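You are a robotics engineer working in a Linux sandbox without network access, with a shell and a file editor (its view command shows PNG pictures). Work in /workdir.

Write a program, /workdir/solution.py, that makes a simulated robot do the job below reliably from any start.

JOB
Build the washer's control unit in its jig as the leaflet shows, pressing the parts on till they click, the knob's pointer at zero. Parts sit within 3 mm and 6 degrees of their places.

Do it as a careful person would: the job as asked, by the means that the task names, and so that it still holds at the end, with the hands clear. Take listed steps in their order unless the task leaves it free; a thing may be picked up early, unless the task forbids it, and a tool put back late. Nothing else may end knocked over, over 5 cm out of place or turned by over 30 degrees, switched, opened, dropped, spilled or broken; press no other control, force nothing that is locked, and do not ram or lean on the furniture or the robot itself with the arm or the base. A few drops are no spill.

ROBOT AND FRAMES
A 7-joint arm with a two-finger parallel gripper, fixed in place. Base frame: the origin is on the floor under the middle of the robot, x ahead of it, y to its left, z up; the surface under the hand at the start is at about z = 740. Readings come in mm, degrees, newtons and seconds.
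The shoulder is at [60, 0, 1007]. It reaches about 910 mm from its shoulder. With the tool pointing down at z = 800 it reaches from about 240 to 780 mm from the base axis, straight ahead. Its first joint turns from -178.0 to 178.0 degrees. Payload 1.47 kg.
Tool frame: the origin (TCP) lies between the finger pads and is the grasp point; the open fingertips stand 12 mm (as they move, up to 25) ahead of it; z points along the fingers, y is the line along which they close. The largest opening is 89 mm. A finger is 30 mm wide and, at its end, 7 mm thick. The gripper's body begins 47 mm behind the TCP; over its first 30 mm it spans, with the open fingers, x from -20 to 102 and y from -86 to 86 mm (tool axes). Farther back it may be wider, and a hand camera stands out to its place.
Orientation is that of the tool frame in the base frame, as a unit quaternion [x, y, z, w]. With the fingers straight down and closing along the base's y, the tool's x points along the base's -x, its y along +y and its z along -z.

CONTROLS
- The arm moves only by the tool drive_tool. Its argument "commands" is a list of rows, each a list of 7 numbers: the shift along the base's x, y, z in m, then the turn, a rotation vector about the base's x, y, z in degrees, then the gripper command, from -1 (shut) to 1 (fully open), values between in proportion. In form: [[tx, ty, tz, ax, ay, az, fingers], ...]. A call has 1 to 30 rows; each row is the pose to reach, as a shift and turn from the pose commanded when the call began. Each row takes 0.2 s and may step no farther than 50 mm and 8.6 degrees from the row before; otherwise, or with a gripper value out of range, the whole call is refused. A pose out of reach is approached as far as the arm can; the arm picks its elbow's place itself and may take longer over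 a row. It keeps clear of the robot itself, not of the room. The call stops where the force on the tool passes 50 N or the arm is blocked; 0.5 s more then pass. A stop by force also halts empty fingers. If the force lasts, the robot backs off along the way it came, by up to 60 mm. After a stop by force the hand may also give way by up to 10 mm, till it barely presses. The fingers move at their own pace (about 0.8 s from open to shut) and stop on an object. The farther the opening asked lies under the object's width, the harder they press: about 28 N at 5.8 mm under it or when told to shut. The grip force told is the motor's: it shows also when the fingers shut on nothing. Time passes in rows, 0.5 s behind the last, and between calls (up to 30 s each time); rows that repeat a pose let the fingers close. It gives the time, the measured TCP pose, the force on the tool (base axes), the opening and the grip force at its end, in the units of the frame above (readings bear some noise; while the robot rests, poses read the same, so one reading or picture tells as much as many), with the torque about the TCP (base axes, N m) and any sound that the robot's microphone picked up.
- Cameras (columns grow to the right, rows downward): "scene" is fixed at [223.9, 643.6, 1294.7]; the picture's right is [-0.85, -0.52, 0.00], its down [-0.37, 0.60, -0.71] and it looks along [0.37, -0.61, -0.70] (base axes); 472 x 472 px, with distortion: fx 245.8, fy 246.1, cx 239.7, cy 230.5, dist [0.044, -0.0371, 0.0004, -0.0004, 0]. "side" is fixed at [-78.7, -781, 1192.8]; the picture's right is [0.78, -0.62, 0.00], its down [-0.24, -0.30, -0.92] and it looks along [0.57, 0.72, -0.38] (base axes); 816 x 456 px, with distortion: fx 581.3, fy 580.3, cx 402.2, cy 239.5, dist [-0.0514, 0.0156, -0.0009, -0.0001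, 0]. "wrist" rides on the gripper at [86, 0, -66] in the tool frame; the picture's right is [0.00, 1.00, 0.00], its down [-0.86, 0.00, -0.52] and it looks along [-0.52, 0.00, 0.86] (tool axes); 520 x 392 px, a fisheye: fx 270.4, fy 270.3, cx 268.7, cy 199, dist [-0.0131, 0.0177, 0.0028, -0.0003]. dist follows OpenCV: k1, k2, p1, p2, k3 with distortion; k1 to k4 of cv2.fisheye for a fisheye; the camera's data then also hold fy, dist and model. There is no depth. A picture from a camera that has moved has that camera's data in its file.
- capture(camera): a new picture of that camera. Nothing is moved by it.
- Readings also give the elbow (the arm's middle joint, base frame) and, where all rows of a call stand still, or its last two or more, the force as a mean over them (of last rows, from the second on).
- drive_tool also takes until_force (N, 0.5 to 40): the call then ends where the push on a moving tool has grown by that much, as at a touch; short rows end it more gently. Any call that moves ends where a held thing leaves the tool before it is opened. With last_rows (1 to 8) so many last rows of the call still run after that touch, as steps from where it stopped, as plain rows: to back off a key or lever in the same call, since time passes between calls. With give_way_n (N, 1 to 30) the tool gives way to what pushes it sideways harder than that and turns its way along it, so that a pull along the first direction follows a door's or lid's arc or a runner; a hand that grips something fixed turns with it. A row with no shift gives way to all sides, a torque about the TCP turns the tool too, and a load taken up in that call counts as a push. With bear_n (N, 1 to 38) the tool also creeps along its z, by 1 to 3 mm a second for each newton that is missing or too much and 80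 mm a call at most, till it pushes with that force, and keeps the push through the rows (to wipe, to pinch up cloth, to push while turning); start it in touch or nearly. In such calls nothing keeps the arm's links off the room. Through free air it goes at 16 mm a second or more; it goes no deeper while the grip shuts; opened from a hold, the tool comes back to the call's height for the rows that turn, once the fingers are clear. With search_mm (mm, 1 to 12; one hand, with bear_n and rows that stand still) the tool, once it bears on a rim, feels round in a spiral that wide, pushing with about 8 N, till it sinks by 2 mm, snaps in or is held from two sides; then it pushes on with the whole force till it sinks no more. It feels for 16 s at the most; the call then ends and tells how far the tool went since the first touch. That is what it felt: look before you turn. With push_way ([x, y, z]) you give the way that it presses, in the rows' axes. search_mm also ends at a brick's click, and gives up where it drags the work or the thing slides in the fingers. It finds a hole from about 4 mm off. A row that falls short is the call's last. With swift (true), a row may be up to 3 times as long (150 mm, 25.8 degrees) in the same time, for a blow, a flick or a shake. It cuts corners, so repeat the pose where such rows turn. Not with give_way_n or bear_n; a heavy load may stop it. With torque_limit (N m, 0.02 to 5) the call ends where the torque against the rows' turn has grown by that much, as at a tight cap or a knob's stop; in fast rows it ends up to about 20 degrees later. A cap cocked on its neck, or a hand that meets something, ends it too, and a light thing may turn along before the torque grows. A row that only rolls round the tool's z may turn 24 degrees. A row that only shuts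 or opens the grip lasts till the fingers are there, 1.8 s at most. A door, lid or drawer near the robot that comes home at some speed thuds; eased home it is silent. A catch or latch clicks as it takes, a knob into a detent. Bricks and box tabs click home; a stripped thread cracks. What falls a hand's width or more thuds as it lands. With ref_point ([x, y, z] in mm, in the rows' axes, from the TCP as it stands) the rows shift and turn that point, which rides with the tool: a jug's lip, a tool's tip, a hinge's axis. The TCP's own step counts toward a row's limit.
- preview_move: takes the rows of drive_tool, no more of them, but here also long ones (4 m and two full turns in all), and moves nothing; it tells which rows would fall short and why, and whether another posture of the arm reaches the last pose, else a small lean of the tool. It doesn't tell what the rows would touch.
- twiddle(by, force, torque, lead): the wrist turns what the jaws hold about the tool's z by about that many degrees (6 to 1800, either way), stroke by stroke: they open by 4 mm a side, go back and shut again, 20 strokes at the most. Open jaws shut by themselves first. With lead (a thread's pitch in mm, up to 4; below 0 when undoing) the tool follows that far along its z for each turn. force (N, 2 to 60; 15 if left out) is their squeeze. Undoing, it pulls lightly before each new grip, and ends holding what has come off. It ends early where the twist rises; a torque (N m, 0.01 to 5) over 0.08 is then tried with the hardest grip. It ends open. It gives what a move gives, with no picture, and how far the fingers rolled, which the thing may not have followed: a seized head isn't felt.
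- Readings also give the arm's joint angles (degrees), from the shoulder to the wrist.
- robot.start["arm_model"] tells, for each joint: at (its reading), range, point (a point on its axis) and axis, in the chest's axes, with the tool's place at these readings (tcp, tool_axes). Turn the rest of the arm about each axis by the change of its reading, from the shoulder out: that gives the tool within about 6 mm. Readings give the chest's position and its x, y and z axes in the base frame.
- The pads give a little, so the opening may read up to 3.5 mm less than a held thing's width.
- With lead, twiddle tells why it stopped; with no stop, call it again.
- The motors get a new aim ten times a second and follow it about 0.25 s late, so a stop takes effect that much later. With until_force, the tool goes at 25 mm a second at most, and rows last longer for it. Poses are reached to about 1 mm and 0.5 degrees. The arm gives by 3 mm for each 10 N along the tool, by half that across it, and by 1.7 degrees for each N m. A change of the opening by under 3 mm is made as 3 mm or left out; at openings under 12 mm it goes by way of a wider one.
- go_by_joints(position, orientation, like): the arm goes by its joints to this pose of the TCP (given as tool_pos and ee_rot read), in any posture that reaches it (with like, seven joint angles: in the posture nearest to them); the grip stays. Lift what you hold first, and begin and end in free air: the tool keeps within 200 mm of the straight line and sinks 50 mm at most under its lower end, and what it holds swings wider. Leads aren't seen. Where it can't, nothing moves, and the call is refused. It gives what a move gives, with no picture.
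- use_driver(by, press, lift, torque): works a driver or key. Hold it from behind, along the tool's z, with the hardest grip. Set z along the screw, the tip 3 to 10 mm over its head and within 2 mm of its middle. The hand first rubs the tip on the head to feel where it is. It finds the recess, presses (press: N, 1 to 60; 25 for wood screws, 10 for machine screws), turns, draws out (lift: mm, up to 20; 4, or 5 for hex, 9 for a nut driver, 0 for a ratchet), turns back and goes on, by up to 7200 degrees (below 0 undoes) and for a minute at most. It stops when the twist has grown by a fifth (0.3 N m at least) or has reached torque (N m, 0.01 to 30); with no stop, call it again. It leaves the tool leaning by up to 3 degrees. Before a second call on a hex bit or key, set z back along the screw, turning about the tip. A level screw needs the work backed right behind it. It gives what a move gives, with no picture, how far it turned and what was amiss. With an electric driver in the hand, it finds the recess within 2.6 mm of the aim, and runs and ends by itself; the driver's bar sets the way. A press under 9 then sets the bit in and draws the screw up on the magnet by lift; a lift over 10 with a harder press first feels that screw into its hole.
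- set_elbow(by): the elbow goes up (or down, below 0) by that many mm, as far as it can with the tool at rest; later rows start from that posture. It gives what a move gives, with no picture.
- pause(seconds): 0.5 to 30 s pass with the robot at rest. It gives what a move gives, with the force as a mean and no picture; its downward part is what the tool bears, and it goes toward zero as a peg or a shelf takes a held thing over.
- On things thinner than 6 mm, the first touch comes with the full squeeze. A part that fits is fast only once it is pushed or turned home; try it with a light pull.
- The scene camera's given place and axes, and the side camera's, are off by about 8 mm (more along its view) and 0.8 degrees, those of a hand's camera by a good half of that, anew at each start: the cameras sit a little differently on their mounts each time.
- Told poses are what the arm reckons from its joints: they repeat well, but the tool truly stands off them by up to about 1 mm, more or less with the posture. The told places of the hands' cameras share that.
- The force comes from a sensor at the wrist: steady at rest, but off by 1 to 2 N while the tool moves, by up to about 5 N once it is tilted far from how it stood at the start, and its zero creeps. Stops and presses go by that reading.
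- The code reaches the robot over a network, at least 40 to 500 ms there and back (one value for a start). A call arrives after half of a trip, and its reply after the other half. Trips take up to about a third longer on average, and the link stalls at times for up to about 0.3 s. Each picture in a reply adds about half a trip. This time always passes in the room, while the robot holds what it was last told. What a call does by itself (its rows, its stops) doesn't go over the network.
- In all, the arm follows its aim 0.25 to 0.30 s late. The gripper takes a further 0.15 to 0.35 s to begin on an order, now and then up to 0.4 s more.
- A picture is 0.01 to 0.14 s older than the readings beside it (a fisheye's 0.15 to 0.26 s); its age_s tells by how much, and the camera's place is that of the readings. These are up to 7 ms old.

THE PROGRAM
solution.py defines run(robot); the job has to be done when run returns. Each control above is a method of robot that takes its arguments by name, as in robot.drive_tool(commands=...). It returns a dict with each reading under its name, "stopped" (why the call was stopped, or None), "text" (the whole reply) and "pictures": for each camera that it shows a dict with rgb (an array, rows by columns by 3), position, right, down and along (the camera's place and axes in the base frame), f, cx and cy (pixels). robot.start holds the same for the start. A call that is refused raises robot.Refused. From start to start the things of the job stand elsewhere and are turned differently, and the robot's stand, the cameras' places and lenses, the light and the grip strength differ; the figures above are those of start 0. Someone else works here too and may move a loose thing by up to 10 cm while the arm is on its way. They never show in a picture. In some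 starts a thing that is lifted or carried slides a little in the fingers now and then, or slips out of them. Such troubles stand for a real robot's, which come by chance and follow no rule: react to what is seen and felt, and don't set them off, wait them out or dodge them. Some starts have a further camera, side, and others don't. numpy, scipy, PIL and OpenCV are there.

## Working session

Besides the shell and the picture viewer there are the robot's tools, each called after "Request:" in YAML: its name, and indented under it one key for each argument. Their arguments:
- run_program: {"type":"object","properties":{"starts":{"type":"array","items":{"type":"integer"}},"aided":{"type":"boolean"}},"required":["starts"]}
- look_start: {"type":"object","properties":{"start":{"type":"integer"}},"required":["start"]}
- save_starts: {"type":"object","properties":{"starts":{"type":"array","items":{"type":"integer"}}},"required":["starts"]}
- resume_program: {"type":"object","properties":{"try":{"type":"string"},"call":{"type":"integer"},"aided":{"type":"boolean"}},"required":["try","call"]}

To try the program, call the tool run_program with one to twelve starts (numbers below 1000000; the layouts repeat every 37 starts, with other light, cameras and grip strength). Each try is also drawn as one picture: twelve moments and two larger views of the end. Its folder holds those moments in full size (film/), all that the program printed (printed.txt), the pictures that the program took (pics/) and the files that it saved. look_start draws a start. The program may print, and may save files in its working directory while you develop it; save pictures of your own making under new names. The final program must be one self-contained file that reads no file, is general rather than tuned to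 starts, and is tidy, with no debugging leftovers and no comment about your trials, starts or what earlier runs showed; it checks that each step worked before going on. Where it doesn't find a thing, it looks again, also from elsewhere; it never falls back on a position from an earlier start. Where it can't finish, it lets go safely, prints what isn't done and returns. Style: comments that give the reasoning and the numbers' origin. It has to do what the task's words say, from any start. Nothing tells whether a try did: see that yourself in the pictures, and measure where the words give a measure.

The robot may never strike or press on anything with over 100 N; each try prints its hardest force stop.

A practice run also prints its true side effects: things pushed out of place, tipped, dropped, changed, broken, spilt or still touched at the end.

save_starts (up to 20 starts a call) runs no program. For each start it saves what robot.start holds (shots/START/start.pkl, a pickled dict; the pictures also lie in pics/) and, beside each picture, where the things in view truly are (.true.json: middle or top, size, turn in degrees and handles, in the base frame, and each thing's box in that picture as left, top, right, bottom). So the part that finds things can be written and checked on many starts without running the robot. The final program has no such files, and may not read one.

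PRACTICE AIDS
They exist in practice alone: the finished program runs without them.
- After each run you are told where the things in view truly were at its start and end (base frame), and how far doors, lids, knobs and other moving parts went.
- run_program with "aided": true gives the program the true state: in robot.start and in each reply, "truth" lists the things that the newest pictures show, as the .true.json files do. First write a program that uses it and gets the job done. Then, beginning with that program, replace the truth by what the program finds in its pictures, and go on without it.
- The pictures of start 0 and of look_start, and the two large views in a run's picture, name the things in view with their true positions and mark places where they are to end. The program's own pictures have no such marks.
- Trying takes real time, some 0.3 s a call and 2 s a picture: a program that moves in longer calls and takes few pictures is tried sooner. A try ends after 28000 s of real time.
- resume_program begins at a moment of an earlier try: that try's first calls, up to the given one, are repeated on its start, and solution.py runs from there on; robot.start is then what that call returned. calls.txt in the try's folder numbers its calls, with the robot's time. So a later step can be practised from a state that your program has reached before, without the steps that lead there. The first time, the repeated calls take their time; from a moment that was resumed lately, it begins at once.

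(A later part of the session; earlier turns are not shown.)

```bash
cd /workdir && cat src/a_head.py src/b_geom.py src/c_shape.py src/d_view.py
```

```text
"""Builds the washer's control unit in its jig, by sight and touch.

The wrist camera alone is used: it comes nearest, and its mounting error can be
measured on the jig. The arm first surveys the bench. Then, for each step of the
leaflet, it

  1. looks at the part from close by and takes it, first standing it up or
     bringing it nearer if need be;
  2. holds it over its seat and measures both in one picture;
  3. lowers it till it touches, and presses while giving way sideways, till the
     catch is heard;
  4. lets go and checks that the part has stayed home.

A part that has been moved, or has slipped from the fingers, is looked for and
taken again.
"""

import re
from contextlib import suppress
from dataclasses import dataclass
from itertools import islice, pairwise, product, zip_longest
from operator import itemgetter

import cv2
import numpy as np
from scipy.spatial import ConvexHull
from scipy.spatial.transform import Rotation


# ---------------------------------------------------------------- geometry
# Poses are 4 x 4 matrices, lengths are in mm and angles in degrees.

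UP = np.array([0.0, 0.0, 1.0])


def turn(vector):
    """The rotation matrix of a rotation vector."""
    return cv2.Rodrigues(np.radians(np.array(vector, float)))[0]


def turn_of(matrix):
    """The rotation vector of a rotation matrix."""
    return Rotation.from_matrix(matrix[:3, :3]).as_rotvec(degrees=True)


def pose(position=(0, 0, 0), rotation=None):
    out = np.eye(4)
    out[:3, 3] = position
    if rotation is not None:
        out[:3, :3] = rotation
    return out


def shift(x=0.0, y=0.0, z=0.0):
    return pose((x, y, z))


def spin(x=0.0, y=0.0, z=0.0):
    return pose(rotation=turn((x, y, z)))


def flat(x, y, z, yaw=0.0):
    return pose((x, y, z), turn((0, 0, yaw)))


def inverse(frame):
    return pose(-frame[:3, :3].T @ frame[:3, 3], frame[:3, :3].T)


def apply(frame, points):
    return np.asarray(points, float) @ frame[:3, :3].T + frame[:3, 3]


def nudged(frame, step):
    """The frame shifted by step[:3] and turned by step[3:], in its own axes."""
    return frame @ pose(step[:3], turn(step[3:6]))


def wrap(angle, period=360.0):
    return (angle + period / 2) % period - period / 2


def heading(vector):
    return float(np.degrees(np.arctan2(vector[1], vector[0])))


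def direction(yaw):
    return np.array([np.cos(np.radians(yaw)), np.sin(np.radians(yaw)), 0.0])


def yaw_of(frame):
    return heading(frame[:3, 0])


def lattice(xs, ys, zs):
    return np.array(list(product(xs, ys, zs)), float)


def gap(a, b):
    """The distance of two poses, seen from above."""
    return float(np.linalg.norm(a[:2, 3] - b[:2, 3]))


# ---------------------------------------------------------------- shapes

CORNERS = ((-1, -1), (1, -1), (1, 1), (-1, 1))


class Shape:
    """A rigid thing as the camera sees it: its edges, and the solids that hide them."""

    def __init__(self, spacing=1.0):
        self.spacing = spacing
        self.points, self.tangents, self.brighter = [], [], []
        self.boxes, self.drums = [], []

    def edge(self, points, tangents, brighter=0):
        """brighter is 1 if, seen from above, the edge's left side is the brighter one; -1: the right; 0: either."""
        self.points.append(points)
        self.tangents.append(tangents)
        self.brighter.append(brighter)
        return self

    def line(self, a, b, brighter=0):
        a, b = np.array(a, float), np.array(b, float)
        length = np.linalg.norm(b - a)
        count = max(2, int(length / self.spacing))
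        # Corners are blurred in a picture, so the samples keep 0.8 mm off them.
        along = np.linspace(0.8, length - 0.8, count)[:, None] / length
        return self.edge(a + along * (b - a), np.tile((b - a) / length, (count, 1)), brighter)

    def outline(self, corners, z, brighter=0):
        for a, b in zip(corners, corners[1:] + corners[:1]):
            self.line((*a, z), (*b, z), brighter)
        return self

    def rectangle(self, x, y, length, width, z, brighter=0):
        """Like a circle, it runs anticlockwise: its left side is its inside."""
        return self.outline([(x + i * length / 2, y + j * width / 2) for i, j in CORNERS], z, brighter)

    def circle(self, x, y, diameter, z, brighter=0):
        a = np.linspace(0, 2 * np.pi, max(16, int(np.pi * diameter / self.spacing)), endpoint=False)
        return self.edge(np.c_[x + diameter / 2 * np.cos(a), y + diameter / 2 * np.sin(a), 0 * a + z],
                         np.c_[-np.sin(a), np.cos(a), 0 * a], brighter)

    def solid(self, x, y, length, width, low, high):
        self.boxes.append([[x - length / 2, y - width / 2, low], [x + length / 2, y + width / 2, high]])
        return self

    def box(self, x, y, length, width, low, high, hollow=False):
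        self.rectangle(x, y, length, width, high).rectangle(x, y, length, width, low)
        if high - low > 4:
            for i, j in CORNERS:
                corner = (x + i * length / 2, y + j * width / 2)
                self.line((*corner, low), (*corner, high))
        if not hollow:
            return self.solid(x, y, length, width, low, high)
        for side in (-1, 1):
            self.solid(x, y + side * (width / 2 - 2), length, 4, low, high)
            self.solid(x + side * (length / 2 - 2), y, 4, width, low, high)
        return self

    def drum(self, x, y, diameter, low, high, bevel=0.0):
        """An upright cylinder, its top edge bevelled at 45 degrees."""
        self.circle(x, y, diameter - 2 * bevel, high).circle(x, y, diameter, low)
        self.drums.append((x, y, diameter / 2, low, high - bevel))
        if bevel:
            self.circle(x, y, diameter, high - bevel)
            self.drums.append((x, y, diameter / 2 - bevel, high - bevel, high))
        return self

    def joined(self, other, x, z):
        """A new shape: this one with the other set on it."""
        both, offset = Shape(self.spacing), np.array([x, 0, z])
        both.points = self.points + [points + offset for points in other.points]
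        both.tangents, both.brighter = self.tangents + other.tangents, self.brighter + other.brighter
        both.boxes = self.boxes + [np.array(box) + offset for box in other.boxes]
        both.drums = self.drums + [np.array(drum) + (x, 0, 0, z, z) for drum in other.drums]
        return both

    def hides(self, eye, points, margin=-0.15):
        """Which of the points the solids, grown by the margin, hide from the eye."""
        ray = points - eye
        ray = np.where(np.abs(ray) < 1e-9, 1e-9, ray)
        hidden = np.zeros(len(points), bool)
        for low, high in self.boxes:
            a, b = (np.array(low) - margin - eye) / ray, (np.array(high) + margin - eye) / ray
            enter, leave = np.minimum(a, b).max(1), np.maximum(a, b).min(1)
            hidden |= (enter < leave) & (enter < 1) & (leave > 0)
        for x, y, radius, low, high in self.drums:
            off = eye[:2] - (x, y)
            square = (ray[:, :2] ** 2).sum(1)
            middle = -(ray[:, :2] @ off) / square
            spread = middle ** 2 - (off @ off - (radius + margin) ** 2) / square
            half = np.sqrt(np.maximum(spread, 0))
            a, b = (low - margin - eye[2]) / ray[:, 2], (high + margin - eye[2]) / ray[:, 2]
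            enter = np.maximum(middle - half, np.minimum(a, b))
            leave = np.minimum(middle + half, np.maximum(a, b))
            hidden |= (spread > 0) & (enter < leave) & (enter < 1) & (leave > 0)
        return hidden

    def edges(self, eye):
        """The points, tangents, edge numbers and brighter sides of what the eye sees."""
        points, tangents = list(self.points), list(self.tangents)
        for x, y, radius, low, high in self.drums:
            distance = np.hypot(eye[0] - x, eye[1] - y)
            if distance > 1.5 * radius and high - low > 2:
                z = np.linspace(low + 0.8, high - 0.8, max(2, int((high - low) / self.spacing)))
                for side in (-1, 1):
                    a = np.arctan2(eye[1] - y, eye[0] - x) + side * np.arccos(radius / distance)
                    points.append(np.c_[0 * z + x + radius * np.cos(a), 0 * z + y + radius * np.sin(a), z])
                    tangents.append(np.tile(UP, (len(z), 1)))
        number = np.concatenate([np.full(len(p), i) for i, p in enumerate(points)])
        brighter = np.r_[self.brighter, np.zeros(len(points))][number]
        points, tangents = np.vstack(points), np.vstack(tangents)
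        seen = ~self.hides(eye, points)
        return points[seen], tangents[seen], number[seen], brighter[seen]


@dataclass
class Bulk:
    """The room that something takes up: a box or a drum, by the frame at its middle and its half sizes."""
    frame: np.ndarray
    half: np.ndarray
    round: bool = False

    def points(self):
        return apply(self.frame, lattice(*(np.linspace(-half, half, int(half / 6) + 2) for half in self.half)))

    def distances(self, points):
        """How far each of the points is from it; below zero if inside."""
        local = np.abs(apply(inverse(self.frame), points))
        if self.round:
            local[..., 0], local[..., 1] = np.hypot(local[..., 0], local[..., 1]), 0
        over = local - self.half
        return np.linalg.norm(np.maximum(over, 0), axis=-1) + np.minimum(over.max(-1), 0)

    def top_over(self, points):
        """The height of its top if it stands over or under any of the points; else zero."""
        middle = self.frame[2, 3]
        over = self.distances(points * (1, 1, 0) + middle * UP).min() < 0
        return over * (middle + np.abs(self.frame[2, :3]) @ self.half)

    def hides(self, eye, points, margin):
        (x, y, z), to_own = self.half, inverse(self.frame)
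        return Shape().solid(0, 0, 2 * x, 2 * y, -z, z).hides(apply(to_own, eye), apply(to_own, points), margin)


def clearance(points, bulks):
    return min((bulk.distances(points).min() for bulk in bulks), default=np.inf)

# ---------------------------------------------------------------- pictures

# How far the fingertips stand ahead of the TCP at each opening, found by
# touching the bench with them.
TIP_DEPTH = ((0, 8, 18, 31, 44, 58, 71, 89), (24.5, 25.0, 25.3, 24.9, 23.9, 21.7, 18.5, 12.3))


def tip_depth(opening):
    return float(np.interp(opening, *TIP_DEPTH))


def finger_solids(opening):
    """The fingers and their links in the tool frame (30 mm wide, 7 mm thick at the end)."""
    tip, solids = tip_depth(opening), Shape()
    for side in (-1, 1):
        solids.solid(0, side * (opening / 2 + 4), 30, 8, tip - 60, tip)
        solids.solid(0, side * (opening / 2 + 20), 38, 32, -70, tip - 42)
    return solids.solid(0, 0, 76, 170, -110, -47)


class View:
    """A picture of the wrist camera, with the tool's pose and opening at that time."""

    def __init__(self, picture, tool, opening, mount):
        self.rgb = picture['rgb']
        # The square root evens out the grain between dark and bright parts.
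        self.tones = cv2.GaussianBlur(np.sqrt(self.rgb.astype(np.float32) + 6) * 16, (0, 0), 0.6)
        logs = np.log(cv2.GaussianBlur(self.rgb.astype(np.float32), (0, 0), 0.9) + 3)
        # Blueness, greenness and brightness as logarithms: light and exposure only add to them.
        self.tints = logs @ np.float32([[-1, 0, 1], [-0.5, 1, -0.5], [1 / 3, 1 / 3, 1 / 3]]).T
        self.focal = np.array([picture['f'], picture['fy']])
        self.centre = np.array([picture['cx'], picture['cy']])
        self.dist = np.array(picture['dist'], float)
        self.tool, self.opening = tool, opening
        self.fingers = finger_solids(opening)
        self.remount(mount)

    def remount(self, mount):
        """Sets the camera's frame in the tool's."""
        self.mount, self.camera = mount, self.tool @ mount
        self.eye = self.camera[:3, 3]

    def bend(self, angle):
        square = angle ** 2
        return angle * (1 + square * np.polyval(self.dist[::-1], square))

    def project(self, points, camera=None):
        camera = self.camera if camera is None else camera
        local = (points - camera[:3, 3]) @ camera[:3, :3]
        off_axis = np.hypot(local[..., 0], local[..., 1]) + 1e-9
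        scale = self.bend(np.minimum(np.arctan2(off_axis, local[..., 2]), 1.5)) / off_axis
        return self.centre + self.focal * local[..., :2] * scale[..., None]

    def rays(self, pixels):
        local = (np.asarray(pixels, float) - self.centre) / self.focal
        bent = np.linalg.norm(local, axis=-1, keepdims=True) + 1e-9
        angle = bent
        for _ in range(6):
            angle = angle + bent - self.bend(angle)
        return np.concatenate([local / bent * np.sin(angle), np.cos(angle)], -1) @ self.camera[:3, :3].T

    def on_level(self, pixels, z):
        rays = self.rays(pixels)
        return self.eye + rays * (z - self.eye[2]) / np.minimum(rays[..., 2:], -1e-3)

    def inside(self, pixels, border=5):
        """Whether pixels lie in the picture and in the lens's image circle."""
        rows, columns = self.rgb.shape[:2]
        u, v = pixels[..., 0], pixels[..., 1]
        return ((u > border) & (u < columns - 1 - border) & (v > border) & (v < rows - 1 - border)
                & (np.hypot(u - columns / 2, v - rows / 2) < 0.53 * columns - border))

    def shows(self, points, margin=1.5):
        to_tool = inverse(self.tool)
        return self.inside(self.project(points)) & ~self.fingers.hides(
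            apply(to_tool, self.eye), apply(to_tool, points), margin)

    def sample(self, pixels, image=None):
        pixels = pixels.astype(np.float32)
        return cv2.remap(self.tones if image is None else image, pixels[..., 0], pixels[..., 1],
                         cv2.INTER_LINEAR, borderMode=cv2.BORDER_REPLICATE)

    def silhouette(self, points):
        """The mask of the points' hull."""
        hull = cv2.convexHull(np.int32(16 * self.project(points)))
        return cv2.fillConvexPoly(np.zeros(self.rgb.shape[:2], np.uint8), hull, 1, shift=4) > 0


def grown(mask, pixels):
    return cv2.dilate(np.uint8(mask), np.ones((2 * pixels + 1,) * 2)) > 0


def pixels_of(mask):
    return np.argwhere(mask)[:, ::-1]


def centre_of(mask, otherwise=None):
    moments = cv2.moments(mask.view(np.uint8), True)
    return np.array([moments['m10'], moments['m01']]) / moments['m00'] if moments['m00'] else otherwise
```

```bash
cd /workdir && cat src/e_fit.py src/f_parts.py
```

```text
# ---------------------------------------------------------------- fitting shapes to pictures

class Edges:
    """A shape's edges as predicted in one view, and where the picture really has them."""

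    STEP = 0.5      # pixels between the samples across an edge
    FAINT = 3.0     # tone steps per pixel that grain and soft shadows reach

    def __init__(self, view, shape, frame, reach, covers=()):
        points, tangents, number, brighter = shape.edges(apply(inverse(frame), view.eye))
        world = apply(frame, points)
        seen = view.shows(world, 0.5)
        for cover, where in covers:
            to_cover = inverse(where)
            seen &= ~cover.hides(apply(to_cover, view.eye), apply(to_cover, world), 0.5)
        pixels = view.project(world)
        along = (view.project(world + 0.1 * tangents @ frame[:3, :3].T) - pixels) * 10
        stretch = np.linalg.norm(along, axis=1)
        # An edge that points at the camera shrinks to nothing and tells nothing.
        scale = view.focal[0] / np.linalg.norm(world - view.eye, axis=1)
        seen &= stretch > 0.25 * scale
        self.view, self.points, self.number, self.brighter = view, points[seen], number[seen], brighter[seen]
        self.normals = along[seen, ::-1] / stretch[seen, None] * (1, -1)
        self.pixels, self.reach = pixels[seen], reach
        self.foreshortening = np.minimum(1, stretch[seen] / scale[seen])
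        self.tolerance = np.maximum(0.9, 0.4 * scale[seen])     # the blur, or the 0.4 mm to which the shapes are known
        if len(self.points):
            self.contrast = self.contrast_across()
            self.offset, self.strength = self.nearest_edge()
            self.weight = self.foreshortening / (1 + (1.5 * self.FAINT / self.strength) ** 2)

    def contrast_across(self):
        """For each sample, the picture's slope at each step from -reach to +reach."""
        across = np.arange(-self.reach - self.STEP, self.reach + 1.5 * self.STEP, self.STEP)
        profile = self.view.sample(self.pixels[:, None] + across[None, :, None] * self.normals[:, None])
        slope = profile[:, 2:] - profile[:, :-2]
        # Averaging with the neighbours on the same edge lifts faint edges out of the grain.
        total, count = slope.copy(), np.ones(len(slope))
        for k in (1, 2):
            near = np.linalg.norm(self.pixels[k:] - self.pixels[:-k], axis=1) < 12
            same = (self.number[k:] == self.number[:-k]) & near
            total[k:] += slope[:-k] * same[:, None, None]
            total[:-k] += slope[k:] * same[:, None, None]
            count[k:] += same
            count[:-k] += same
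        slope = total / count[:, None, None]
        # Shadows change the brightness alone, so a change of colour counts double.
        grey = slope.mean(2, keepdims=True)
        size = np.sqrt(grey[..., 0] ** 2 + 4 * ((slope - grey) ** 2).mean(2))
        return size * (grey[..., 0] * self.brighter[:, None] >= 0)

    def nearest_edge(self):
        """The offset and strength of the peak of contrast that is both near and clear."""
        size = self.contrast
        inner, across = size[:, 1:-1], np.arange(1, size.shape[1] - 1) * self.STEP - self.reach
        peak = (inner >= size[:, :-2]) & (inner >= size[:, 2:])
        merit = peak * inner / (inner + 2 * self.FAINT) * np.exp(-0.5 * (across / (0.8 * self.reach)) ** 2)
        best, row = merit.argmax(1), np.arange(len(size))
        left, middle, right = size[row, best], size[row, best + 1], size[row, best + 2]
        fraction = np.clip(0.5 * (left - right) / np.minimum(left - 2 * middle + right, -1e-6), -0.5, 0.5)
        return across[best] + fraction * self.STEP, middle * (merit.max(1) > 0) + 1e-6

    def travel(self, frame, camera=None):
        """How many pixels each sample moves across its edge if the shape is at this frame."""
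        return ((self.view.project(apply(frame, self.points), camera) - self.pixels) * self.normals).sum(1)

    def misses(self, frame, camera=None):
        return self.travel(frame, camera) - self.offset

    def support(self, frame):
        """For each sample, how well (0 to 1) the picture bears the edge out."""
        return np.exp(-0.5 * (self.misses(frame) / self.tolerance) ** 2) / (1 + (self.FAINT / self.strength) ** 2)


def slopes_of(function, state):
    base = function(state)
    return base, np.stack([(function(state + probe) - base) / 0.01 for probe in np.eye(len(state)) * 0.01], 1)


def robust_step(misses, weight, state, spread, softness):
    """Gauss-Newton on edge misses: outliers fade out, and the spread holds the state near zero."""
    base, slopes = slopes_of(misses, state)
    step = np.zeros(len(state))
    for _ in range(4):
        trust = weight / (1 + ((base + slopes @ step) / softness) ** 2) ** 2
        normal = slopes.T @ (slopes * trust[:, None]) + np.diag(1 / spread ** 2)
        step = -np.linalg.solve(normal, slopes.T @ (trust * base) + state / spread ** 2)
    return state + step


def fit(view, shape, frame, play, axes=np.eye(3), covers=()):
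    """Moves a shape till its edges match the picture. Returns its frame and the support (0 to 1).

    play tells how far it may shift along and turn about the given axes, which pass
    through its origin; up to three of the six may be other than zero.
    """
    free, pivot = np.flatnonzero(play), pose(frame[:3, 3], axes)
    play = np.array(play, float)[free]

    def moved(state):
        step = np.zeros(6)
        step[free] = state
        return nudged(pivot, step) @ inverse(pivot) @ frame

    # Parallel edges a few pixels apart make false matches, so a grid of
    # poses, about a pixel apart, is tried first.
    edges = Edges(view, shape, frame, 24, covers)
    if len(edges.points) < 12:
        return frame, 0.0
    some = slice(None, None, len(edges.points) // 400 + 1)
    slopes = slopes_of(lambda state: edges.travel(moved(state)), 0 * play)[1][some]
    counts = np.clip(np.percentile(np.abs(slopes), 90, axis=0) * play, 1, 12).astype(int)
    grid = np.array(list(product(*(np.linspace(-p, p, 2 * n + 1) for p, n in zip(play, counts)))))
    column = np.clip(np.rint((slopes @ grid.T + edges.reach) / edges.STEP), 0, edges.contrast.shape[1] - 1)
    merit = edges.contrast[some] / (edges.contrast[some] + 2 * edges.FAINT)
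    merit = np.average(np.take_along_axis(merit, column.astype(int), 1), 0, edges.foreshortening[some])
    # The slight pull to the middle settles the directions that no edge tells about.
    state = grid[(merit - 0.01 * np.abs(grid / play).sum(1)).argmax()]

    for reach in (3, 2, 2):
        edges = Edges(view, shape, moved(state), reach, covers)
        if len(edges.points) < 12:
            return frame, 0.0
        state = robust_step(lambda s: edges.misses(moved(s)), edges.weight, state, play, reach / 2.5)
    # A long part's sides fit however far it is shifted along them, so each
    # direction is judged by the edges that tell about it, and the worst counts.
    telling = slopes_of(lambda s: edges.travel(moved(s)), state)[1] ** 2 * edges.foreshortening[:, None] + 1e-9
    return moved(state), float((edges.support(moved(state)) @ telling / telling.sum(0)).min())


def fit_mount(views, shape, frame):
    """The camera's true frame in the tool's, and the flat pose of a shape, from views of it from several sides.

    Returns both and the support.
    """
    frames = []
    for view in views:
        # The mounting error counts twice, in the first guess and in this picture: up to 30 mm in all.
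        tries = [fit(view, shape, frame @ pose(start), (10, 10, 16, 0, 0, 0), frame[:3, :3])[0]
                 for start in lattice((-18, 0, 18), (-18, 0, 18), (0,))]
        tries = [fit(view, shape, each, (3, 3, 0, 0, 0, 3), frame[:3, :3]) for each in tries]
        frames.append(max(tries, key=itemgetter(1))[0])
    told, state = views[0].mount, np.zeros(9)
    spread = np.array([6, 6, 6, 0.6, 0.6, 0.6, 10, 10, 2])    # the task's figures, and the survey's error

    def mount(s):
        return nudged(told, s[:6])

    def placed(s):
        return nudged(frame, (s[6], s[7], 0, 0, 0, s[8]))

    for reach, softness in ((3, 30), (4, 2), (3, 1.2), (2, 0.8), (2, 0.8)):
        edges = [Edges(view, shape, where, reach) for view, where in zip(views, frames)]
        edges = [e for e in edges if len(e.points)]
        state = robust_step(lambda s: np.concatenate([e.misses(placed(s), e.view.tool @ mount(s)) for e in edges]),
                            np.concatenate([e.weight for e in edges]), state, spread, softness)
        frames = [placed(state)] * len(views)
        for view in views:
            view.remount(mount(state))
    return mount(state), placed(state), float(np.concatenate([e.support(placed(state)) for e in edges]).mean())


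def fit_askew(views, shape, frame):
    """Fits all six degrees of freedom to pictures from several sides. Returns the frame and the support."""
    frames = [fit(view, shape, frame, (10, 8, 0, 0, 0, 3), turn(yaw_of(frame) * UP))[0] for view in views]
    state, spread = np.zeros(6), np.array([20, 20, 10, 8, 5, 6])
    for reach, softness in ((3, 30), (5, 3), (4, 2), (3, 1.2), (2, 0.8)):
        edges = [e for e in (Edges(view, shape, where, reach) for view, where in zip(views, frames)) if len(e.points)]
        if not edges:
            return frame, 0.0
        state = robust_step(lambda s: np.concatenate([e.misses(nudged(frame, s)) for e in edges]),
                            np.concatenate([e.weight for e in edges]), state, spread, softness)
        frames = [nudged(frame, state)] * len(views)
    return frames[0], float(np.concatenate([e.support(frames[0]) for e in edges]).mean())


# ---------------------------------------------------------------- the kit
# The sizes were measured on the parts, in pictures from several sides. Each
# frame has its origin under the middle of the thing and the axes of the built
# unit: x to the right as seen from the jig's label, y to the rear, z up.

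def jig_shape():
    shape = Shape(2).box(0, 0, 299.4, 114, 0, 8).rectangle(0, -49.7, 100, 12, 8)
    shape.box(136.3, 0, 11.8, 84.2, 8, 20)
    for i, j in CORNERS:
        shape.circle(141 * i, 48.2 * j, 8, 9).box(121.3 * i, 35.9 * j, 18, 12.4, 8, 20)
    for side in (-1, 1):
        shape.box(-136.3, 25.05 * side, 11.8, 34.1, 8, 20)      # the notch for the tab lies between
        shape.line((112.2 * side, -29, 11), (112.2 * side, 29, 11))
    return shape


def housing_shape():
    shape = Shape(2).box(0, 0, 259.4, 59.4, 0, 10.5, hollow=True).box(-139.2, 0, 19, 12, 1.5, 9.3)
    # The top of the lip catches more light than what lies on either side of it.
    shape.rectangle(0, 0, 251.4, 51.5, 16.4, 1).rectangle(0, 0, 247.4, 47.6, 16.4, -1)
    for side in (-1, 1):
        shape.solid(0, 24.8 * side, 251.4, 2, 0, 16.4).solid(124.7 * side, 0, 2, 51.5, 0, 16.4)
        for x in (37, 43, 109, 115):        # the edges of the ribs that bear the board
            shape.line((x * side, -23, 6), (x * side, 23, 6))
    return shape


def board_shape():
    shape = Shape(1.5).solid(0, 0, 229, 46, 0, 2).box(-41.5, 0, 23, 22, 2, 20)
    shape.outline([(-122.75, -23), (122.75, -23), (122.75, 23), (-114.75, 23), (-122.75, 15)], 2)
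    shape.drum(-109, 0, 7.5, 2, 6).box(-74, 0, 12, 12, 2, 6).box(0, 0, 32, 10, 2, 6).drum(38, 0, 7.5, 2, 6)
    for x in (62, 86, 110):
        shape.box(x, 0, 8, 12, 2, 6)
    return shape


def fascia_shape():
    shape = Shape(1.5).box(0, 0, 259, 59, 0, 19.7).circle(-74, 0, 11, 19.2, -1)
    shape.circle(-74, 0, 30.8, 24, -1).rectangle(0, 0, 39.2, 17, 24, -1)      # the rims for ring and bezel
    for x in (-114, 46, 68, 90, 112):       # the rings printed round the buttons, 1 mm wide
        shape.circle(x, 0, 16.1, 19.7, 1).circle(x, 0, 18.1, 19.7, -1)
    return shape


def display_shape():
    shape = Shape().box(0, 0, 43.6, 21.7, 0, 17)
    for x in (-13.9, -5, 5, 13.9):
        shape.rectangle(x, 0, 6.2, 12.4, 17)
    return shape


@dataclass(eq=False)
class Kind:
    """A kind of part."""
    name: str
    shape: Shape
    size: tuple             # length, width and height
    tint: tuple             # blueness, greenness and brightness against the mat
    period: float           # the turn after which it looks and fits the same; 0: any turn
    tips: float             # how high over its foot the fingertips stay, to clear what surrounds its seat
    round: bool = False
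    body: tuple = None      # what the fingers take, if not the whole: middle x, length, width, height
    mark: tuple = None      # a point and its tint, which tell one end from the other
    socket: tuple = None    # length and width of the hollow in its foot

    def __post_init__(self):
        self.body = self.body or (0, *self.size)
        self.long = self.size[0] > 200
        self.points = np.vstack(self.shape.points)
        if self.socket and self.round:
            self.shape.circle(0, 0, self.socket[0], 0, 1)
        elif self.socket:
            self.shape.rectangle(0, 0, *self.socket, 0, 1)

    def loop(self, length, width, z):
        """Points round the part's axis: on a circle if it is round, else on a rectangle."""
        rays = np.array([direction(yaw) for yaw in range(0, 360, 15)])
        if not self.round:
            rays /= np.abs(rays).max(1, keepdims=True)
        return rays * (length / 2, width / 2, 0) + z * UP


def cap(colour, tint):
    return Kind(f'{colour} cap', Shape(0.7).drum(0, 0, 13.9, 0.4, 12, bevel=1), (14.1, 14.1, 12), tint, 0, 2.5,
                round=True, socket=(5.7, 5.7))


JIG = Kind('jig', jig_shape(), (299.4, 114, 20), (-0.45, 0, 0.3), 360, 0,
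           mark=((42, -49.7, 8), (-1.6, 0.4, 0.2)))     # its yellow label
HOUSING = Kind('housing', housing_shape(), (259.4, 59.4, 16.4), (-0.38, 0, 0.25), 360, 2,
               body=(0, 259.4, 59.4, 10.5), mark=((-141, 0, 9), (-0.37, 0, -0.5)))      # its tab
BOARD = Kind('circuit board', board_shape(), (245.5, 46, 20), (-0.3, 0.5, -0.2), 360, 6,
             body=(-41.5, 23, 22, 20), mark=((-41.5, 7, 20), (-1.6, 0.4, 0.1)))         # its transformer
FASCIA = Kind('fascia', fascia_shape(), (259, 59, 27), (-0.42, 0, 0.7), 360, 4,
              body=(0, 259, 59, 19.7), mark=((-74, 0, 19), (-0.35, 0, -0.8)))           # its hole for the shaft
CAPACITOR = Kind('capacitor', Shape(0.7).drum(0, 0, 15.7, 0, 17.4, bevel=1.7),
                 (16, 16, 17.5), (-0.28, -0.3, 0), 0, 8.5, round=True, socket=(7.4, 7.4))
SELECTOR = Kind('selector switch', Shape(0.7).box(0, 0, 22, 22, 0, 14).drum(0, 0, 5.8, 14, 36),
                (22, 22, 36), (-0.55, 0.03, 0.5), 90, 4, body=(0, 22, 22, 14))
DISPLAY = Kind('display module', display_shape(), (43.6, 21.7, 17), (-0.42, 0, -0.55), 180, 6, socket=(32.3, 10.5))
BUZZER = Kind('buzzer', Shape(0.7).drum(0, 0, 12.7, 0, 14.7, bevel=0.5).circle(0, 0, 2.7, 14.7, 1),
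              (12.6, 12.6, 14.7), (-0.37, 0, -0.75), 0, 5, round=True, socket=(7.7, 7.7))
RELAY = Kind('relay', Shape(0.7).box(0, 0, 15, 19, 0, 16.8), (15, 19, 16.8), (-1.65, 0.03, -0.05), 180, 8,
             socket=(8.2, 12.3))
RING = Kind('dial ring', Shape().drum(0, 0, 43.5, 0, 8.8).circle(0, 0, 35.4, 8.8),
            (43.5, 43.5, 8.8), (-0.4, 0, 0.2), 0, 1.8, round=True)
BEZEL = Kind('display bezel', Shape().box(0, 0, 49.8, 27.7, 0, 8.9).rectangle(0, 0, 38.2, 16.3, 8.9),
             (49.8, 27.7, 8.9), (-0.36, 0, -0.7), 180, 1.8, socket=(44.4, 22.5))
KNOB = Kind('programme knob', Shape().drum(0, 0, 27.2, 0.3, 24, bevel=1.4).rectangle(0, 7.1, 2.3, 10.1, 24.2, -1),
            (27.2, 27.2, 24), (-0.42, 0, 0.7), 360, 11, round=True,
            mark=((0, 8, 24), (-1.0, -0.25, 0.2)), socket=(6, 6))                       # its pointer
RED_CAP = cap('red', (-1.35, -0.45, -0.25))
GREY_CAP = cap('grey', (-0.37, 0, 0.12))
GREEN_CAP = cap('green', (-0.1, 0.6, -0.25))

# The leaflet stands on the bench like an easel: 420 mm wide, 315 mm up its
# face, leaning back by 32 degrees. Its frame is at the middle of its foot.
LEAFLET_LEAN = spin(x=-32)
LEAFLET = Shape(3).line((-210, 0, 1), (210, 0, 1))
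LEAFLET.line((-210, 0, 1), apply(LEAFLET_LEAN, (-210, 0, 120))).line((210, 0, 1), apply(LEAFLET_LEAN, (210, 0, 120)))

# The leaflet's steps: each part, what it goes onto, and its seat there (x and height).
STEPS = (
    (HOUSING, JIG, 0, 11), (BOARD, HOUSING, 0, 6),
    (CAPACITOR, BOARD, -109, 2), (SELECTOR, BOARD, -74, 2),
    (DISPLAY, BOARD, 0, 2), (BUZZER, BOARD, 38, 2),
    (RELAY, BOARD, 62, 2), (RELAY, BOARD, 86, 2), (RELAY, BOARD, 110, 2),
    (FASCIA, HOUSING, 0, 11.3),
    (RING, FASCIA, -74, 20), (BEZEL, FASCIA, 0, 20), (KNOB, FASCIA, -74, 20.7),
    (RED_CAP, FASCIA, -114, 20), (GREY_CAP, FASCIA, 46, 20), (GREY_CAP, FASCIA, 68, 20),
    (GREY_CAP, FASCIA, 90, 20), (GREEN_CAP, FASCIA, 112, 20))
SMALL_KINDS = tuple(dict.fromkeys(step[0] for step in STEPS if not step[0].long))
```

```bash
cd /workdir && cat src/g_bench.py
```

```text
# ---------------------------------------------------------------- what lies on the bench

def chroma(tints):
    return np.hypot(tints[..., 0], 1.5 * tints[..., 1])


def foreign(tints):
    """Which tints, taken against the mat, are not the mat's.

    Grey differs from the blue by 0.37. Shadows keep the mat's hue and darken it by up to 1;
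    the sides of dark parts mirror its blue, but the darker they are, the more so.
    """
    blueness, brightness = tints[..., 0], tints[..., 2]
    return (chroma(tints) > 0.17) | (brightness > 0.6) | (brightness + 2.5 * blueness < -1.05)


def misfit(tints, tint):
    """How unlike a tint others are; about 1 for the same paint. Strong colours vary more."""
    spread = 0.07 + 0.2 * np.abs(np.hypot(tint[0] + 0.4, tint[1]))
    return np.linalg.norm((tints - tint) / (spread, spread, 0.3), axis=-1)


@dataclass(eq=False)
class Thing:
    kind: Kind
    frame: np.ndarray
    belief: float = 1.0         # 0: something is there, but a close look did not bear out what
    distance: float = 0.0       # from the camera, when it was fitted
    shape: Shape = None         # its own, with all that has been fitted onto it

    def __post_init__(self):
        self.shape = self.shape or self.kind.shape

    @property
    def middle(self):
        return apply(self.frame, (0, 0, self.kind.body[3] / 2))

    @property
    def points(self):
        return apply(self.frame, self.kind.points)

    @property
    def upright(self):
        return self.frame[2, 2] > 0.9

    @property
    def bulk(self):
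        length, width, height = self.kind.size
        tab = 19 if self.kind is HOUSING else 0
        return Bulk(self.frame @ shift(-tab / 2, 0, height / 2), np.array([length + tab, width, height]) / 2,
                    self.kind.round)

    @property
    def solids(self):
        """Its bulk in detail."""
        boxes = [Bulk(self.frame @ pose(np.mean(box, 0)), np.ptp(box, axis=0) / 2) for box in self.shape.boxes]
        drums = [Bulk(self.frame @ shift(x, y, (low + high) / 2), np.array([radius, radius, (high - low) / 2]), True)
                 for x, y, radius, low, high in self.shape.drums]
        return boxes + drums

    def overturned(self):
        """Its frame with top and foot exchanged."""
        return self.frame @ shift(z=self.kind.size[2]) @ spin(x=180)

    def grounded(self):
        """Its frame, turned as it is, with its middle over the origin and its lowest point at height zero."""
        lowest = min(self.points[:, 2].min(), self.frame[2, 3])     # not every shape has an edge at its foot
        return shift(*-self.middle[:2], -lowest) @ self.frame


def rests(kind):
    """The ways in which a small part can lie: its frame, the period of its yaw, and how likely that is."""
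    ways = [(np.eye(4), kind.period, 1.0)]
    if kind.socket:     # the selector can't stand on its shaft, and the ring looks the same either way up
        ways.append((spin(x=180), 0 if kind.round else 180, 0.75))
    if kind.round or kind.size[0] < 40:     # display and bezel are too slim to stay on end
        ways.append((spin(y=90), 360, 1.0 if kind is SELECTOR else 0.75))
    if kind.size[0] != kind.size[1]:
        ways.append((spin(y=90) @ spin(z=90), 360, 0.75))
    return [(Thing(kind, turned).grounded(), period, chance) for turned, period, chance in ways]


class Plan:
    """The bench from above, pieced together from the nearest picture of each cell. Known bulks are left blank."""

    CELL = 4.0

    def __init__(self, views, middle, half, z, known=()):
        steps = np.arange(-half, half, self.CELL)
        self.cells = np.stack(np.broadcast_arrays(middle[0] + steps, middle[1] + steps[:, None], z), -1)
        self.tints = np.zeros(self.cells.shape, np.float32)
        nearest = np.full(self.cells.shape[:2], 700.0)
        for view in views:
            distance = np.linalg.norm(self.cells - view.eye, axis=-1)
            better = distance < nearest
            better[better] = view.shows(self.cells[better], 4)
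            self.tints[better] = view.sample(view.project(self.cells), view.tints)[better]
            nearest[better] = distance[better]
        for bulk in known:
            nearest[bulk.distances(self.cells) < 6] = 700
        self.mat = np.float32((nearest < 700) * np.where(foreign(self.tints), -1, 1))

    def alike(self, tint):
        """1 for cells of this tint, 0.3 for other things, -1 for the mat and 0 where nothing was seen."""
        likeness = np.maximum(np.exp(-0.25 * misfit(self.tints, tint) ** 2), 0.3)
        return np.float32(likeness * (self.mat < 0) - (self.mat > 0))

    def match(self, patches, period):
        """The flat frame at which the patches (map, x, y, length, width) have the best mean, and that mean."""
        steps = np.arange(-72, 73) * self.CELL
        offsets = np.stack(np.meshgrid(steps, steps), -1)
        best = (-2.0, None)
        for yaw in range(0, period, 3):
            local = offsets @ turn((0, 0, yaw))[:2, :2]
            kernels = {}
            for values, x, y, length, width in patches:
                inside = np.all(np.abs(local - (x, y)) <= (length / 2, width / 2), axis=-1)
                kernels.setdefault(id(values), [values, 0])[1] += inside / inside.sum() / len(patches)
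            score = sum(cv2.filter2D(values, -1, kernel, borderType=cv2.BORDER_CONSTANT)
                        for values, kernel in kernels.values())
            if score.max() > best[0]:
                best = (float(score.max()), flat(*self.cells.reshape(-1, 3)[score.argmax()], yaw))
        return best[1], best[0]

    def strip(self, kind):
        """The best match for a long thing: its paint, with mat all round."""
        length, width, _ = kind.size
        patches = [(self.alike(kind.tint), 0, 0, length - 8, width - 8)] * 4
        for side in (-1, 1):
            patches += [(self.mat, 0, side * (width / 2 + 14), length, 12),
                        (self.mat, side * (length / 2 + 20), 0, 24, width)]
        return self.match(patches, 180)

    def outline(self):
        """The mat's outline: the hull of its largest piece."""
        _, labels, stats, _ = cv2.connectedComponentsWithStats(
            cv2.erode(np.uint8(self.mat > 0), np.ones((3, 3))))
        return ConvexHull(self.cells[labels == 1 + stats[1:, 4].argmax()][:, :2]).equations


class Bench:
    """What is known of the bench: its height, the jig, the leaflet and the loose parts."""

    def __init__(self, level):
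        self.level = level
        self.mat = self.edge = self.jig = self.leaflet = None
        self.things = []

    def furniture(self, jig=True):
        fixed = []
        if self.leaflet is not None:
            fixed.append(Bulk(self.leaflet @ LEAFLET_LEAN @ shift(0, 90, 155), np.array([218, 96, 168])))
        if jig and self.jig is not None:
            # The jig's plate, its blocks, and the room for the unit.
            fixed += [Bulk(self.jig @ shift(z=half[2]), np.array(half))
                      for half in ((149.7, 57, 4.5), (142.2, 42.1, 10), (130, 30, 34))]
        return fixed

    def large(self):
        return self.furniture() + [thing.bulk for thing in self.things if thing.kind.long]

    def on_mat(self, points, margin=0.0):
        return (points[..., :2] @ self.edge[:, :2].T + self.edge[:, 2]).max(-1) <= -margin

    def learn_mat(self, views):
        """The mat is the bluest large area; green and purple things are left out first."""
        tints = np.vstack([view.tints[:240:4, ::4].reshape(-1, 3) for view in views])
        tints = tints[np.abs(tints[:, 1]) < 0.1]
        self.mat = np.median(tints[tints[:, 0] > np.percentile(tints[:, 0], 80)], 0)
        for _ in range(3):
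            self.mat = np.median(tints[np.linalg.norm((tints - self.mat)[:, :2], axis=1) < 0.12], 0)

    def balance(self, view):
        """Takes a picture's tints against the mat in it: the exposure changes from one to the next."""
        same = np.linalg.norm((view.tints - self.mat)[..., :2], axis=-1) < 0.12
        view.tints = view.tints - np.float32(np.median(view.tints[same], 0) if same.sum() > 2000 else self.mat)
        return view

    # ------------------------------------------------------------ the large things

    def find_long(self, kind, plan, views):
        """A long thing: a strip of its paint, borne out by its edges."""
        frame, score = plan.strip(kind)
        frame[2, 3] = self.level
        ends = [Thing(kind, *self.refit(kind.shape, frame @ spin(z=turned), views, (14, 10, 0, 0, 0, 4)))
                for turned in (0, 180)]
        thing = max(ends, key=lambda end: end.belief * self.marked(end, views, 6))
        return thing if score > 0.6 and thing.belief > 0.2 or score > 0.35 and thing.belief > 0.4 else None

    def find_leaflet(self, plan, views):
        """The leaflet's foot: 420 mm of paper with mat in front of it and at both ends."""
        paper = -plan.mat
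        frame, score = plan.match([(paper, -105, 16, 210, 24), (paper, 105, 16, 210, 24), (plan.mat, 0, -16, 420, 24),
                                   (plan.mat, -238, 6, 32, 24), (plan.mat, 238, 6, 32, 24)], 360)
        frame[2, 3] = self.level
        return self.refit(LEAFLET, frame, views, (16, 10, 0, 0, 0, 4))[0] if score > 0.7 else None

    @staticmethod
    def refit(shape, frame, views, play):
        """Fits a shape in the picture that shows the most of it, from nearest."""
        points = apply(frame, np.vstack(shape.points)[::9])
        view = max(views, key=lambda view: view.shows(points).mean() - np.linalg.norm(view.eye - frame[:3, 3]) / 1000)
        return fit(view, shape, frame, play, frame[:3, :3])

    @staticmethod
    def marked(thing, views, play):
        """From 1 if the nearest picture shows a thing's mark within the play of its place, down to 0.4 if not."""
        point, tint = thing.kind.mark
        around = apply(thing.frame, point + lattice(*[np.linspace(-play, play, 9)] * 2, (0,)))
        views = [view for view in views if view.shows(around).all()]
        if not views:
            return 0.7
        view = min(views, key=lambda view: np.linalg.norm(view.eye - around[0]))
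        unlike = np.percentile(misfit(view.sample(view.project(around)[None], view.tints)[0], tint), 5)
        return 0.4 + 0.6 * np.exp(-0.1 * unlike ** 2)

    # ------------------------------------------------------------ the small parts

    def blind(self, view, bulks):
        """The mask of where a picture can't show the mat: beyond its edge, and behind the fingers and the bulks."""
        rows, columns = view.rgb.shape[:2]
        points = view.on_level(lattice(range(0, rows, 2), range(0, columns, 2), (0,))[:, 1::-1], self.level)
        clear = self.on_mat(points)
        clear[clear] = view.shows(points[clear], 2.5)
        for bulk in bulks:
            clear[clear] = ~bulk.hides(view.eye, points[clear], 3)
        return ~clear.reshape(-1, len(range(0, columns, 2))).repeat(2, 0).repeat(2, 1)[:rows, :columns]

    def update(self, view, others=()):
        """Brings the loose parts up to date with a picture. Others, from other sides, help to tell top from foot."""
        stuff = foreign(view.tints)
        not_mat = np.float32(grown(stuff | self.blind(view, self.furniture()), 2))
        self.things = [thing for thing in self.things
                       if view.sample(view.project(thing.points)[None], not_mat).mean() > 0.5]
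        blind = self.blind(view, self.large())
        for spot, distance in self.spots(view, stuff & ~blind, blind):
            shadows = {thing: view.silhouette(thing.points) for thing in self.things if not thing.kind.long}
            known = [thing for thing, mask in shadows.items() if (mask & spot).sum() > 0.1 * mask.sum()]
            explained = grown(sum((shadows[thing] for thing in known), 0 * spot), 3)
            stray = (spot & ~explained).sum() > max(25, 0.15 * spot.sum())
            # A part is fitted anew only if it has moved or is now seen from much nearer.
            thing = None
            if len(known) < 2 and (stray or any(other.distance > 1.2 * distance for other in known)):
                thing = self.recognise(view, spot, blind, others)
            if thing and (stray or thing.belief > 0.6 * min(known[0].belief, 0.6)):
                self.things = [other for other in self.things if other not in known]
            else:
                thing = known and stray and self.recognise(view, spot & ~explained, blind | explained, others)
            if thing:
                thing.distance = distance
                self.things.append(thing)

    def spots(self, view, stuff, blind):
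        """The patches that are the size of a small part or two and lie mostly in open mat, with their distances."""
        _, labels, stats, _ = cv2.connectedComponentsWithStats(np.uint8(stuff))
        for label in np.flatnonzero((stats[:, 4] > 25) & (stats[:, 4] < 20000)):
            spot = labels == label
            points = view.on_level(pixels_of(spot), self.level + 8)
            distance = np.linalg.norm(points.mean(0) - view.eye)
            if (5 < np.linalg.norm(points - points.mean(0), axis=1).max() < 65 and distance < 520
                    and blind[grown(spot, 1) & ~spot].mean() < 0.35):
                yield spot, distance

    def recognise(self, view, spot, blind, others=()):
        """The kind and pose that explain a spot best, by its paint, its outline and its edges; or None."""
        depth = cv2.distanceTransform(np.uint8(spot), cv2.DIST_L2, 3)
        tint = view.tints[depth >= min(2.5, 0.6 * depth.max())].mean(0)
        if chroma(tint) > 0.5:
            # The blur spreads a strong colour; the true outline is where it has faded to less than half.
            spot = spot & (chroma(view.tints) > 0.45 * chroma(tint))
        filled = view.silhouette(view.on_level(pixels_of(spot), self.level)) & ~blind
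        centre = centre_of(filled)

        def centre_on_spot(thing):
            height = thing.middle[2]
            thing.frame[:3, 3] += view.on_level(centre, height) - thing.middle
            for _ in range(2):
                own = centre_of(view.silhouette(thing.points[::2]) & ~blind, centre)
                thing.frame[:3, 3] += view.on_level(centre, height) - view.on_level(own, height)
            return thing

        def likeness(thing, play):
            own = view.silhouette(thing.points[::2]) & ~blind
            mark = self.marked(thing, [view], play) if thing.kind.mark and thing.upright else 1
            return np.count_nonzero(own & filled) / np.count_nonzero(own | filled) * mark * thing.belief

        guesses = []
        for kind in SMALL_KINDS:
            paint = np.exp(-0.04 * misfit(tint, kind.tint) ** 2)
            for rest, period, chance in rests(kind) if paint > 0.6 else ():
                turned = [centre_on_spot(Thing(kind, flat(0, 0, self.level, yaw) @ rest, paint * chance))
                          for yaw in range(0, period or 1, 30)]
                guesses += sorted(((likeness(guess, 2), guess, period) for guess in turned), key=itemgetter(0))[-4:]
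        # Fitting takes time, so it is done only for the guesses that cover the spot about as well as the best.
        least = max([0.2] + [0.5 * score for score, _, _ in guesses])
        found = []
        for score, guess, period in guesses:
            if score > least:
                guess.frame, support = fit(view, guess.kind.shape, guess.frame, (3, 3, 0, 0, 0, 16 if period else 0))
                also = [other for other in others if other.shows(guess.points[::5]).all()]
                supports = [support] + [fit(other, guess.kind.shape, guess.frame, (1.5, 1.5, 0, 0, 0, 0))[1]
                                        for other in also]
                # The socket tells top from foot; where neither end shows well, the better one is not marked down.
                twin = Thing(guess.kind, guess.overturned())
                ends = [np.prod([self.right_end(thing, each) for each in (view, *also)]) for thing in (guess, twin)]
                guess.belief = np.mean(supports) * likeness(guess, 1) * ends[0] / min(1, max(ends))
                # The more pictures there are, the more their edges count.
                found.append((guess.belief * np.mean(supports) ** (len(also) / 2), guess))
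        return max((each for each in found if each[1].belief > 0.25), key=itemgetter(0), default=(0, None))[1]

    @staticmethod
    def right_end(thing, view):
        """How much likelier a pose gets by whether the end that faces the camera shows a socket.

        A socket is darker than its rim by 0.4 to 2 in brightness, the middle of a top by 0.2 at most.
        """
        kind, eye = thing.kind, apply(inverse(thing.frame), view.eye)
        foot = eye[2] < 0
        if not kind.socket or not view.shows(thing.points[::5]).all():
            return 1.0

        def brightness(size):
            points = apply(thing.frame, kind.loop(*size, 0 if foot else kind.size[2]))
            return view.sample(view.project(points)[None], view.tints)[0, :, 2]

        socket = np.array(kind.socket)
        inside = np.r_[brightness(0.3 * socket), brightness(socket - 2)]
        darker = np.median(brightness((socket + kind.size[:2]) / 2)) - np.percentile(inside, 20)
        facing = np.interp(abs(eye[2]) / np.linalg.norm(eye), (0.15, 0.35), (0, 1))
        return np.interp(darker, (0.2, 0.45), (0.4, 1.5) if foot else (1, 0.4)) ** facing

    # ------------------------------------------------------------ a part that has fallen onto something

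    def changes(self, view, before):
        """The mask of what a picture shows on and by the jig that an earlier one from the same pose did not."""
        rows, columns = view.rgb.shape[:2]
        points = view.on_level(np.dstack(np.meshgrid(range(columns), range(rows))), self.level + 20)
        then = before.sample(before.project(points), before.tints)
        # The unit's play and the arm's friction shift things by up to 2 pixels.
        around = np.ones((5, 5))
        beyond = np.maximum(view.tints - cv2.dilate(then, around), cv2.erode(then, around) - view.tints)
        mask = (beyond > (0.08, 0.06, 0.12)).any(-1) & foreign(view.tints)
        mask &= (np.abs(apply(inverse(self.jig), points)[..., :2]) < (290, 190)).all(-1)
        for thing in self.things:
            mask &= ~grown(view.silhouette(thing.points), 4)
        return mask

    def patches(self, view, before):
        """The three largest patches of change, with their holes filled and the thin lines of shifted edges left out."""
        mask = cv2.morphologyEx(np.uint8(self.changes(view, before)), cv2.MORPH_OPEN, np.ones((3, 3))) > 0
        labels = cv2.connectedComponents(np.uint8(grown(mask, 2)))[1] * mask
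        sizes = np.bincount(labels[mask], minlength=1)
        return [view.silhouette(view.on_level(pixels_of(labels == label), self.level))
                for label in np.argsort(-sizes)[:3] if sizes[label] > 25]

    def footprint(self, views, befores, solids):
        """Where two pictures of the jig agree that a small thing has come to lie: points at its mid-height, or None."""
        found = []
        for masks in product(*map(self.patches, views, befores)) if len(views) == len(befores) == 2 else ():
            # The sight lines through the two patches' middles pass closest at the thing's.
            heights = self.level + np.arange(6.0, 80)[:, None]
            lines = [view.on_level(centre_of(mask), heights) for view, mask in zip(views, masks)]
            apart, middles = np.linalg.norm(lines[0] - lines[1], axis=1), np.mean(lines, 0)
            # Its shadow draws that point down, but it is at least 4 mm over any plate beneath.
            floor = max(solid.top_over(middles[[apart.argmin()]]) for solid in solids if solid.half[:2].min() > 20)
            middle = middles[max(apart.argmin(), np.searchsorted(heights[:, 0], floor + 4))]
            cells = middle + lattice(range(-36, 37, 2), range(-36, 37, 2), (0,))
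            shares = [view.sample(view.project(cells)[None], np.float32(mask))[0] for view, mask in zip(views, masks)]
            cells = cells[np.minimum(*shares) > 0.5]
            if apart.min() < 10 and len(cells) > 15:        # half of what the buzzer, the smallest part, covers
                found.append(cells)
        return max(found, key=len, default=None)

    def evidence(self, kind, view, before):
        """For each pixel, how much it speaks for a part of this kind: its paint, where it was not before."""
        new = ~self.blind(view, self.large())
        if before is not None:
            new |= self.changes(view, before)
        likeness = np.exp(-0.1 * misfit(view.tints, kind.tint) ** 2)
        return np.float32(np.where(foreign(view.tints), likeness - 1 + 1.3 * new, -1))

    def cover(self, kind, views, befores, point):
        """The frame near a point at which a long part's top covers the most evidence; good to about 5 mm.

        Six degrees of freedom are too many for a grid: the best of random poses are varied, ever less.
        """
        maps = [self.evidence(kind, view, before) for view, before in zip_longest(views, befores)]
        top = lattice(np.linspace(-0.48, 0.48, 24), np.linspace(-0.42, 0.42, 5), (0,)) * kind.size
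        top[:, 2] = 2 if kind is BOARD else kind.body[3]
        random = np.random.default_rng(0)
        states = (*point[:2], self.level + 25, 0, 0, 0) + random.uniform(-1, 1, (3000, 6)) * (150, 150, 25, 10, 6, 90)
        for generation in range(10):
            turns = Rotation.from_euler('xyz', states[:, 3:], degrees=True).as_matrix()
            points, scores = top @ turns.transpose(0, 2, 1) + states[:, None, :3], 0
            for view, values in zip(views, maps):
                rays = view.eye - points
                size = np.sqrt(np.abs((rays * turns[:, None, :, 2]).sum(-1)) / np.linalg.norm(rays, axis=-1) ** 3)
                seen = view.shows(points.reshape(-1, 3)).reshape(size.shape)
                scores += (view.sample(view.project(points), values) * seen * size).mean(1)
            best = states[np.argsort(-scores)[:30]]
            varied = best.repeat(20, 0) + random.normal(size=(600, 6)) * (20, 20, 10, 8, 4, 6) * 0.75 ** generation
            states = np.vstack([best, varied])
            states[:, 2], states[:, 3] = states[:, 2].clip(self.level, self.level + 60), states[:, 3].clip(-35, 35)
        return pose(best[0, :3], turns[scores.argmax()])

    def find_askew(self, kind, frames, views):
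        """A long part that lies roughly at one of the frames, perhaps with an end or side propped up; or None."""
        ends = []
        for frame, turned in product(frames, (0, 180)):
            thing = Thing(kind, frame @ spin(z=turned), 0)
            # Height and roll are the least sure, and neighbouring edges trap the fit: it gets a few jolts.
            for jolt in (shift(), shift(z=8), spin(x=12), spin(x=-12), shift(z=-8)):
                jolted = Thing(kind, *fit_askew(views, kind.shape, thing.frame @ jolt))
                thing = max(thing, jolted, key=lambda each: each.belief)
            ends.append(thing)
        thing = max(ends, key=lambda end: end.belief * self.marked(end, views, 3))
        # The fingers can take it if it lies nearly flat, or stands on its side.
        return thing if thing.belief > 0.45 and (thing.frame[2, 2] > 0.8 or abs(thing.frame[2, 2]) < 0.2) else None
```

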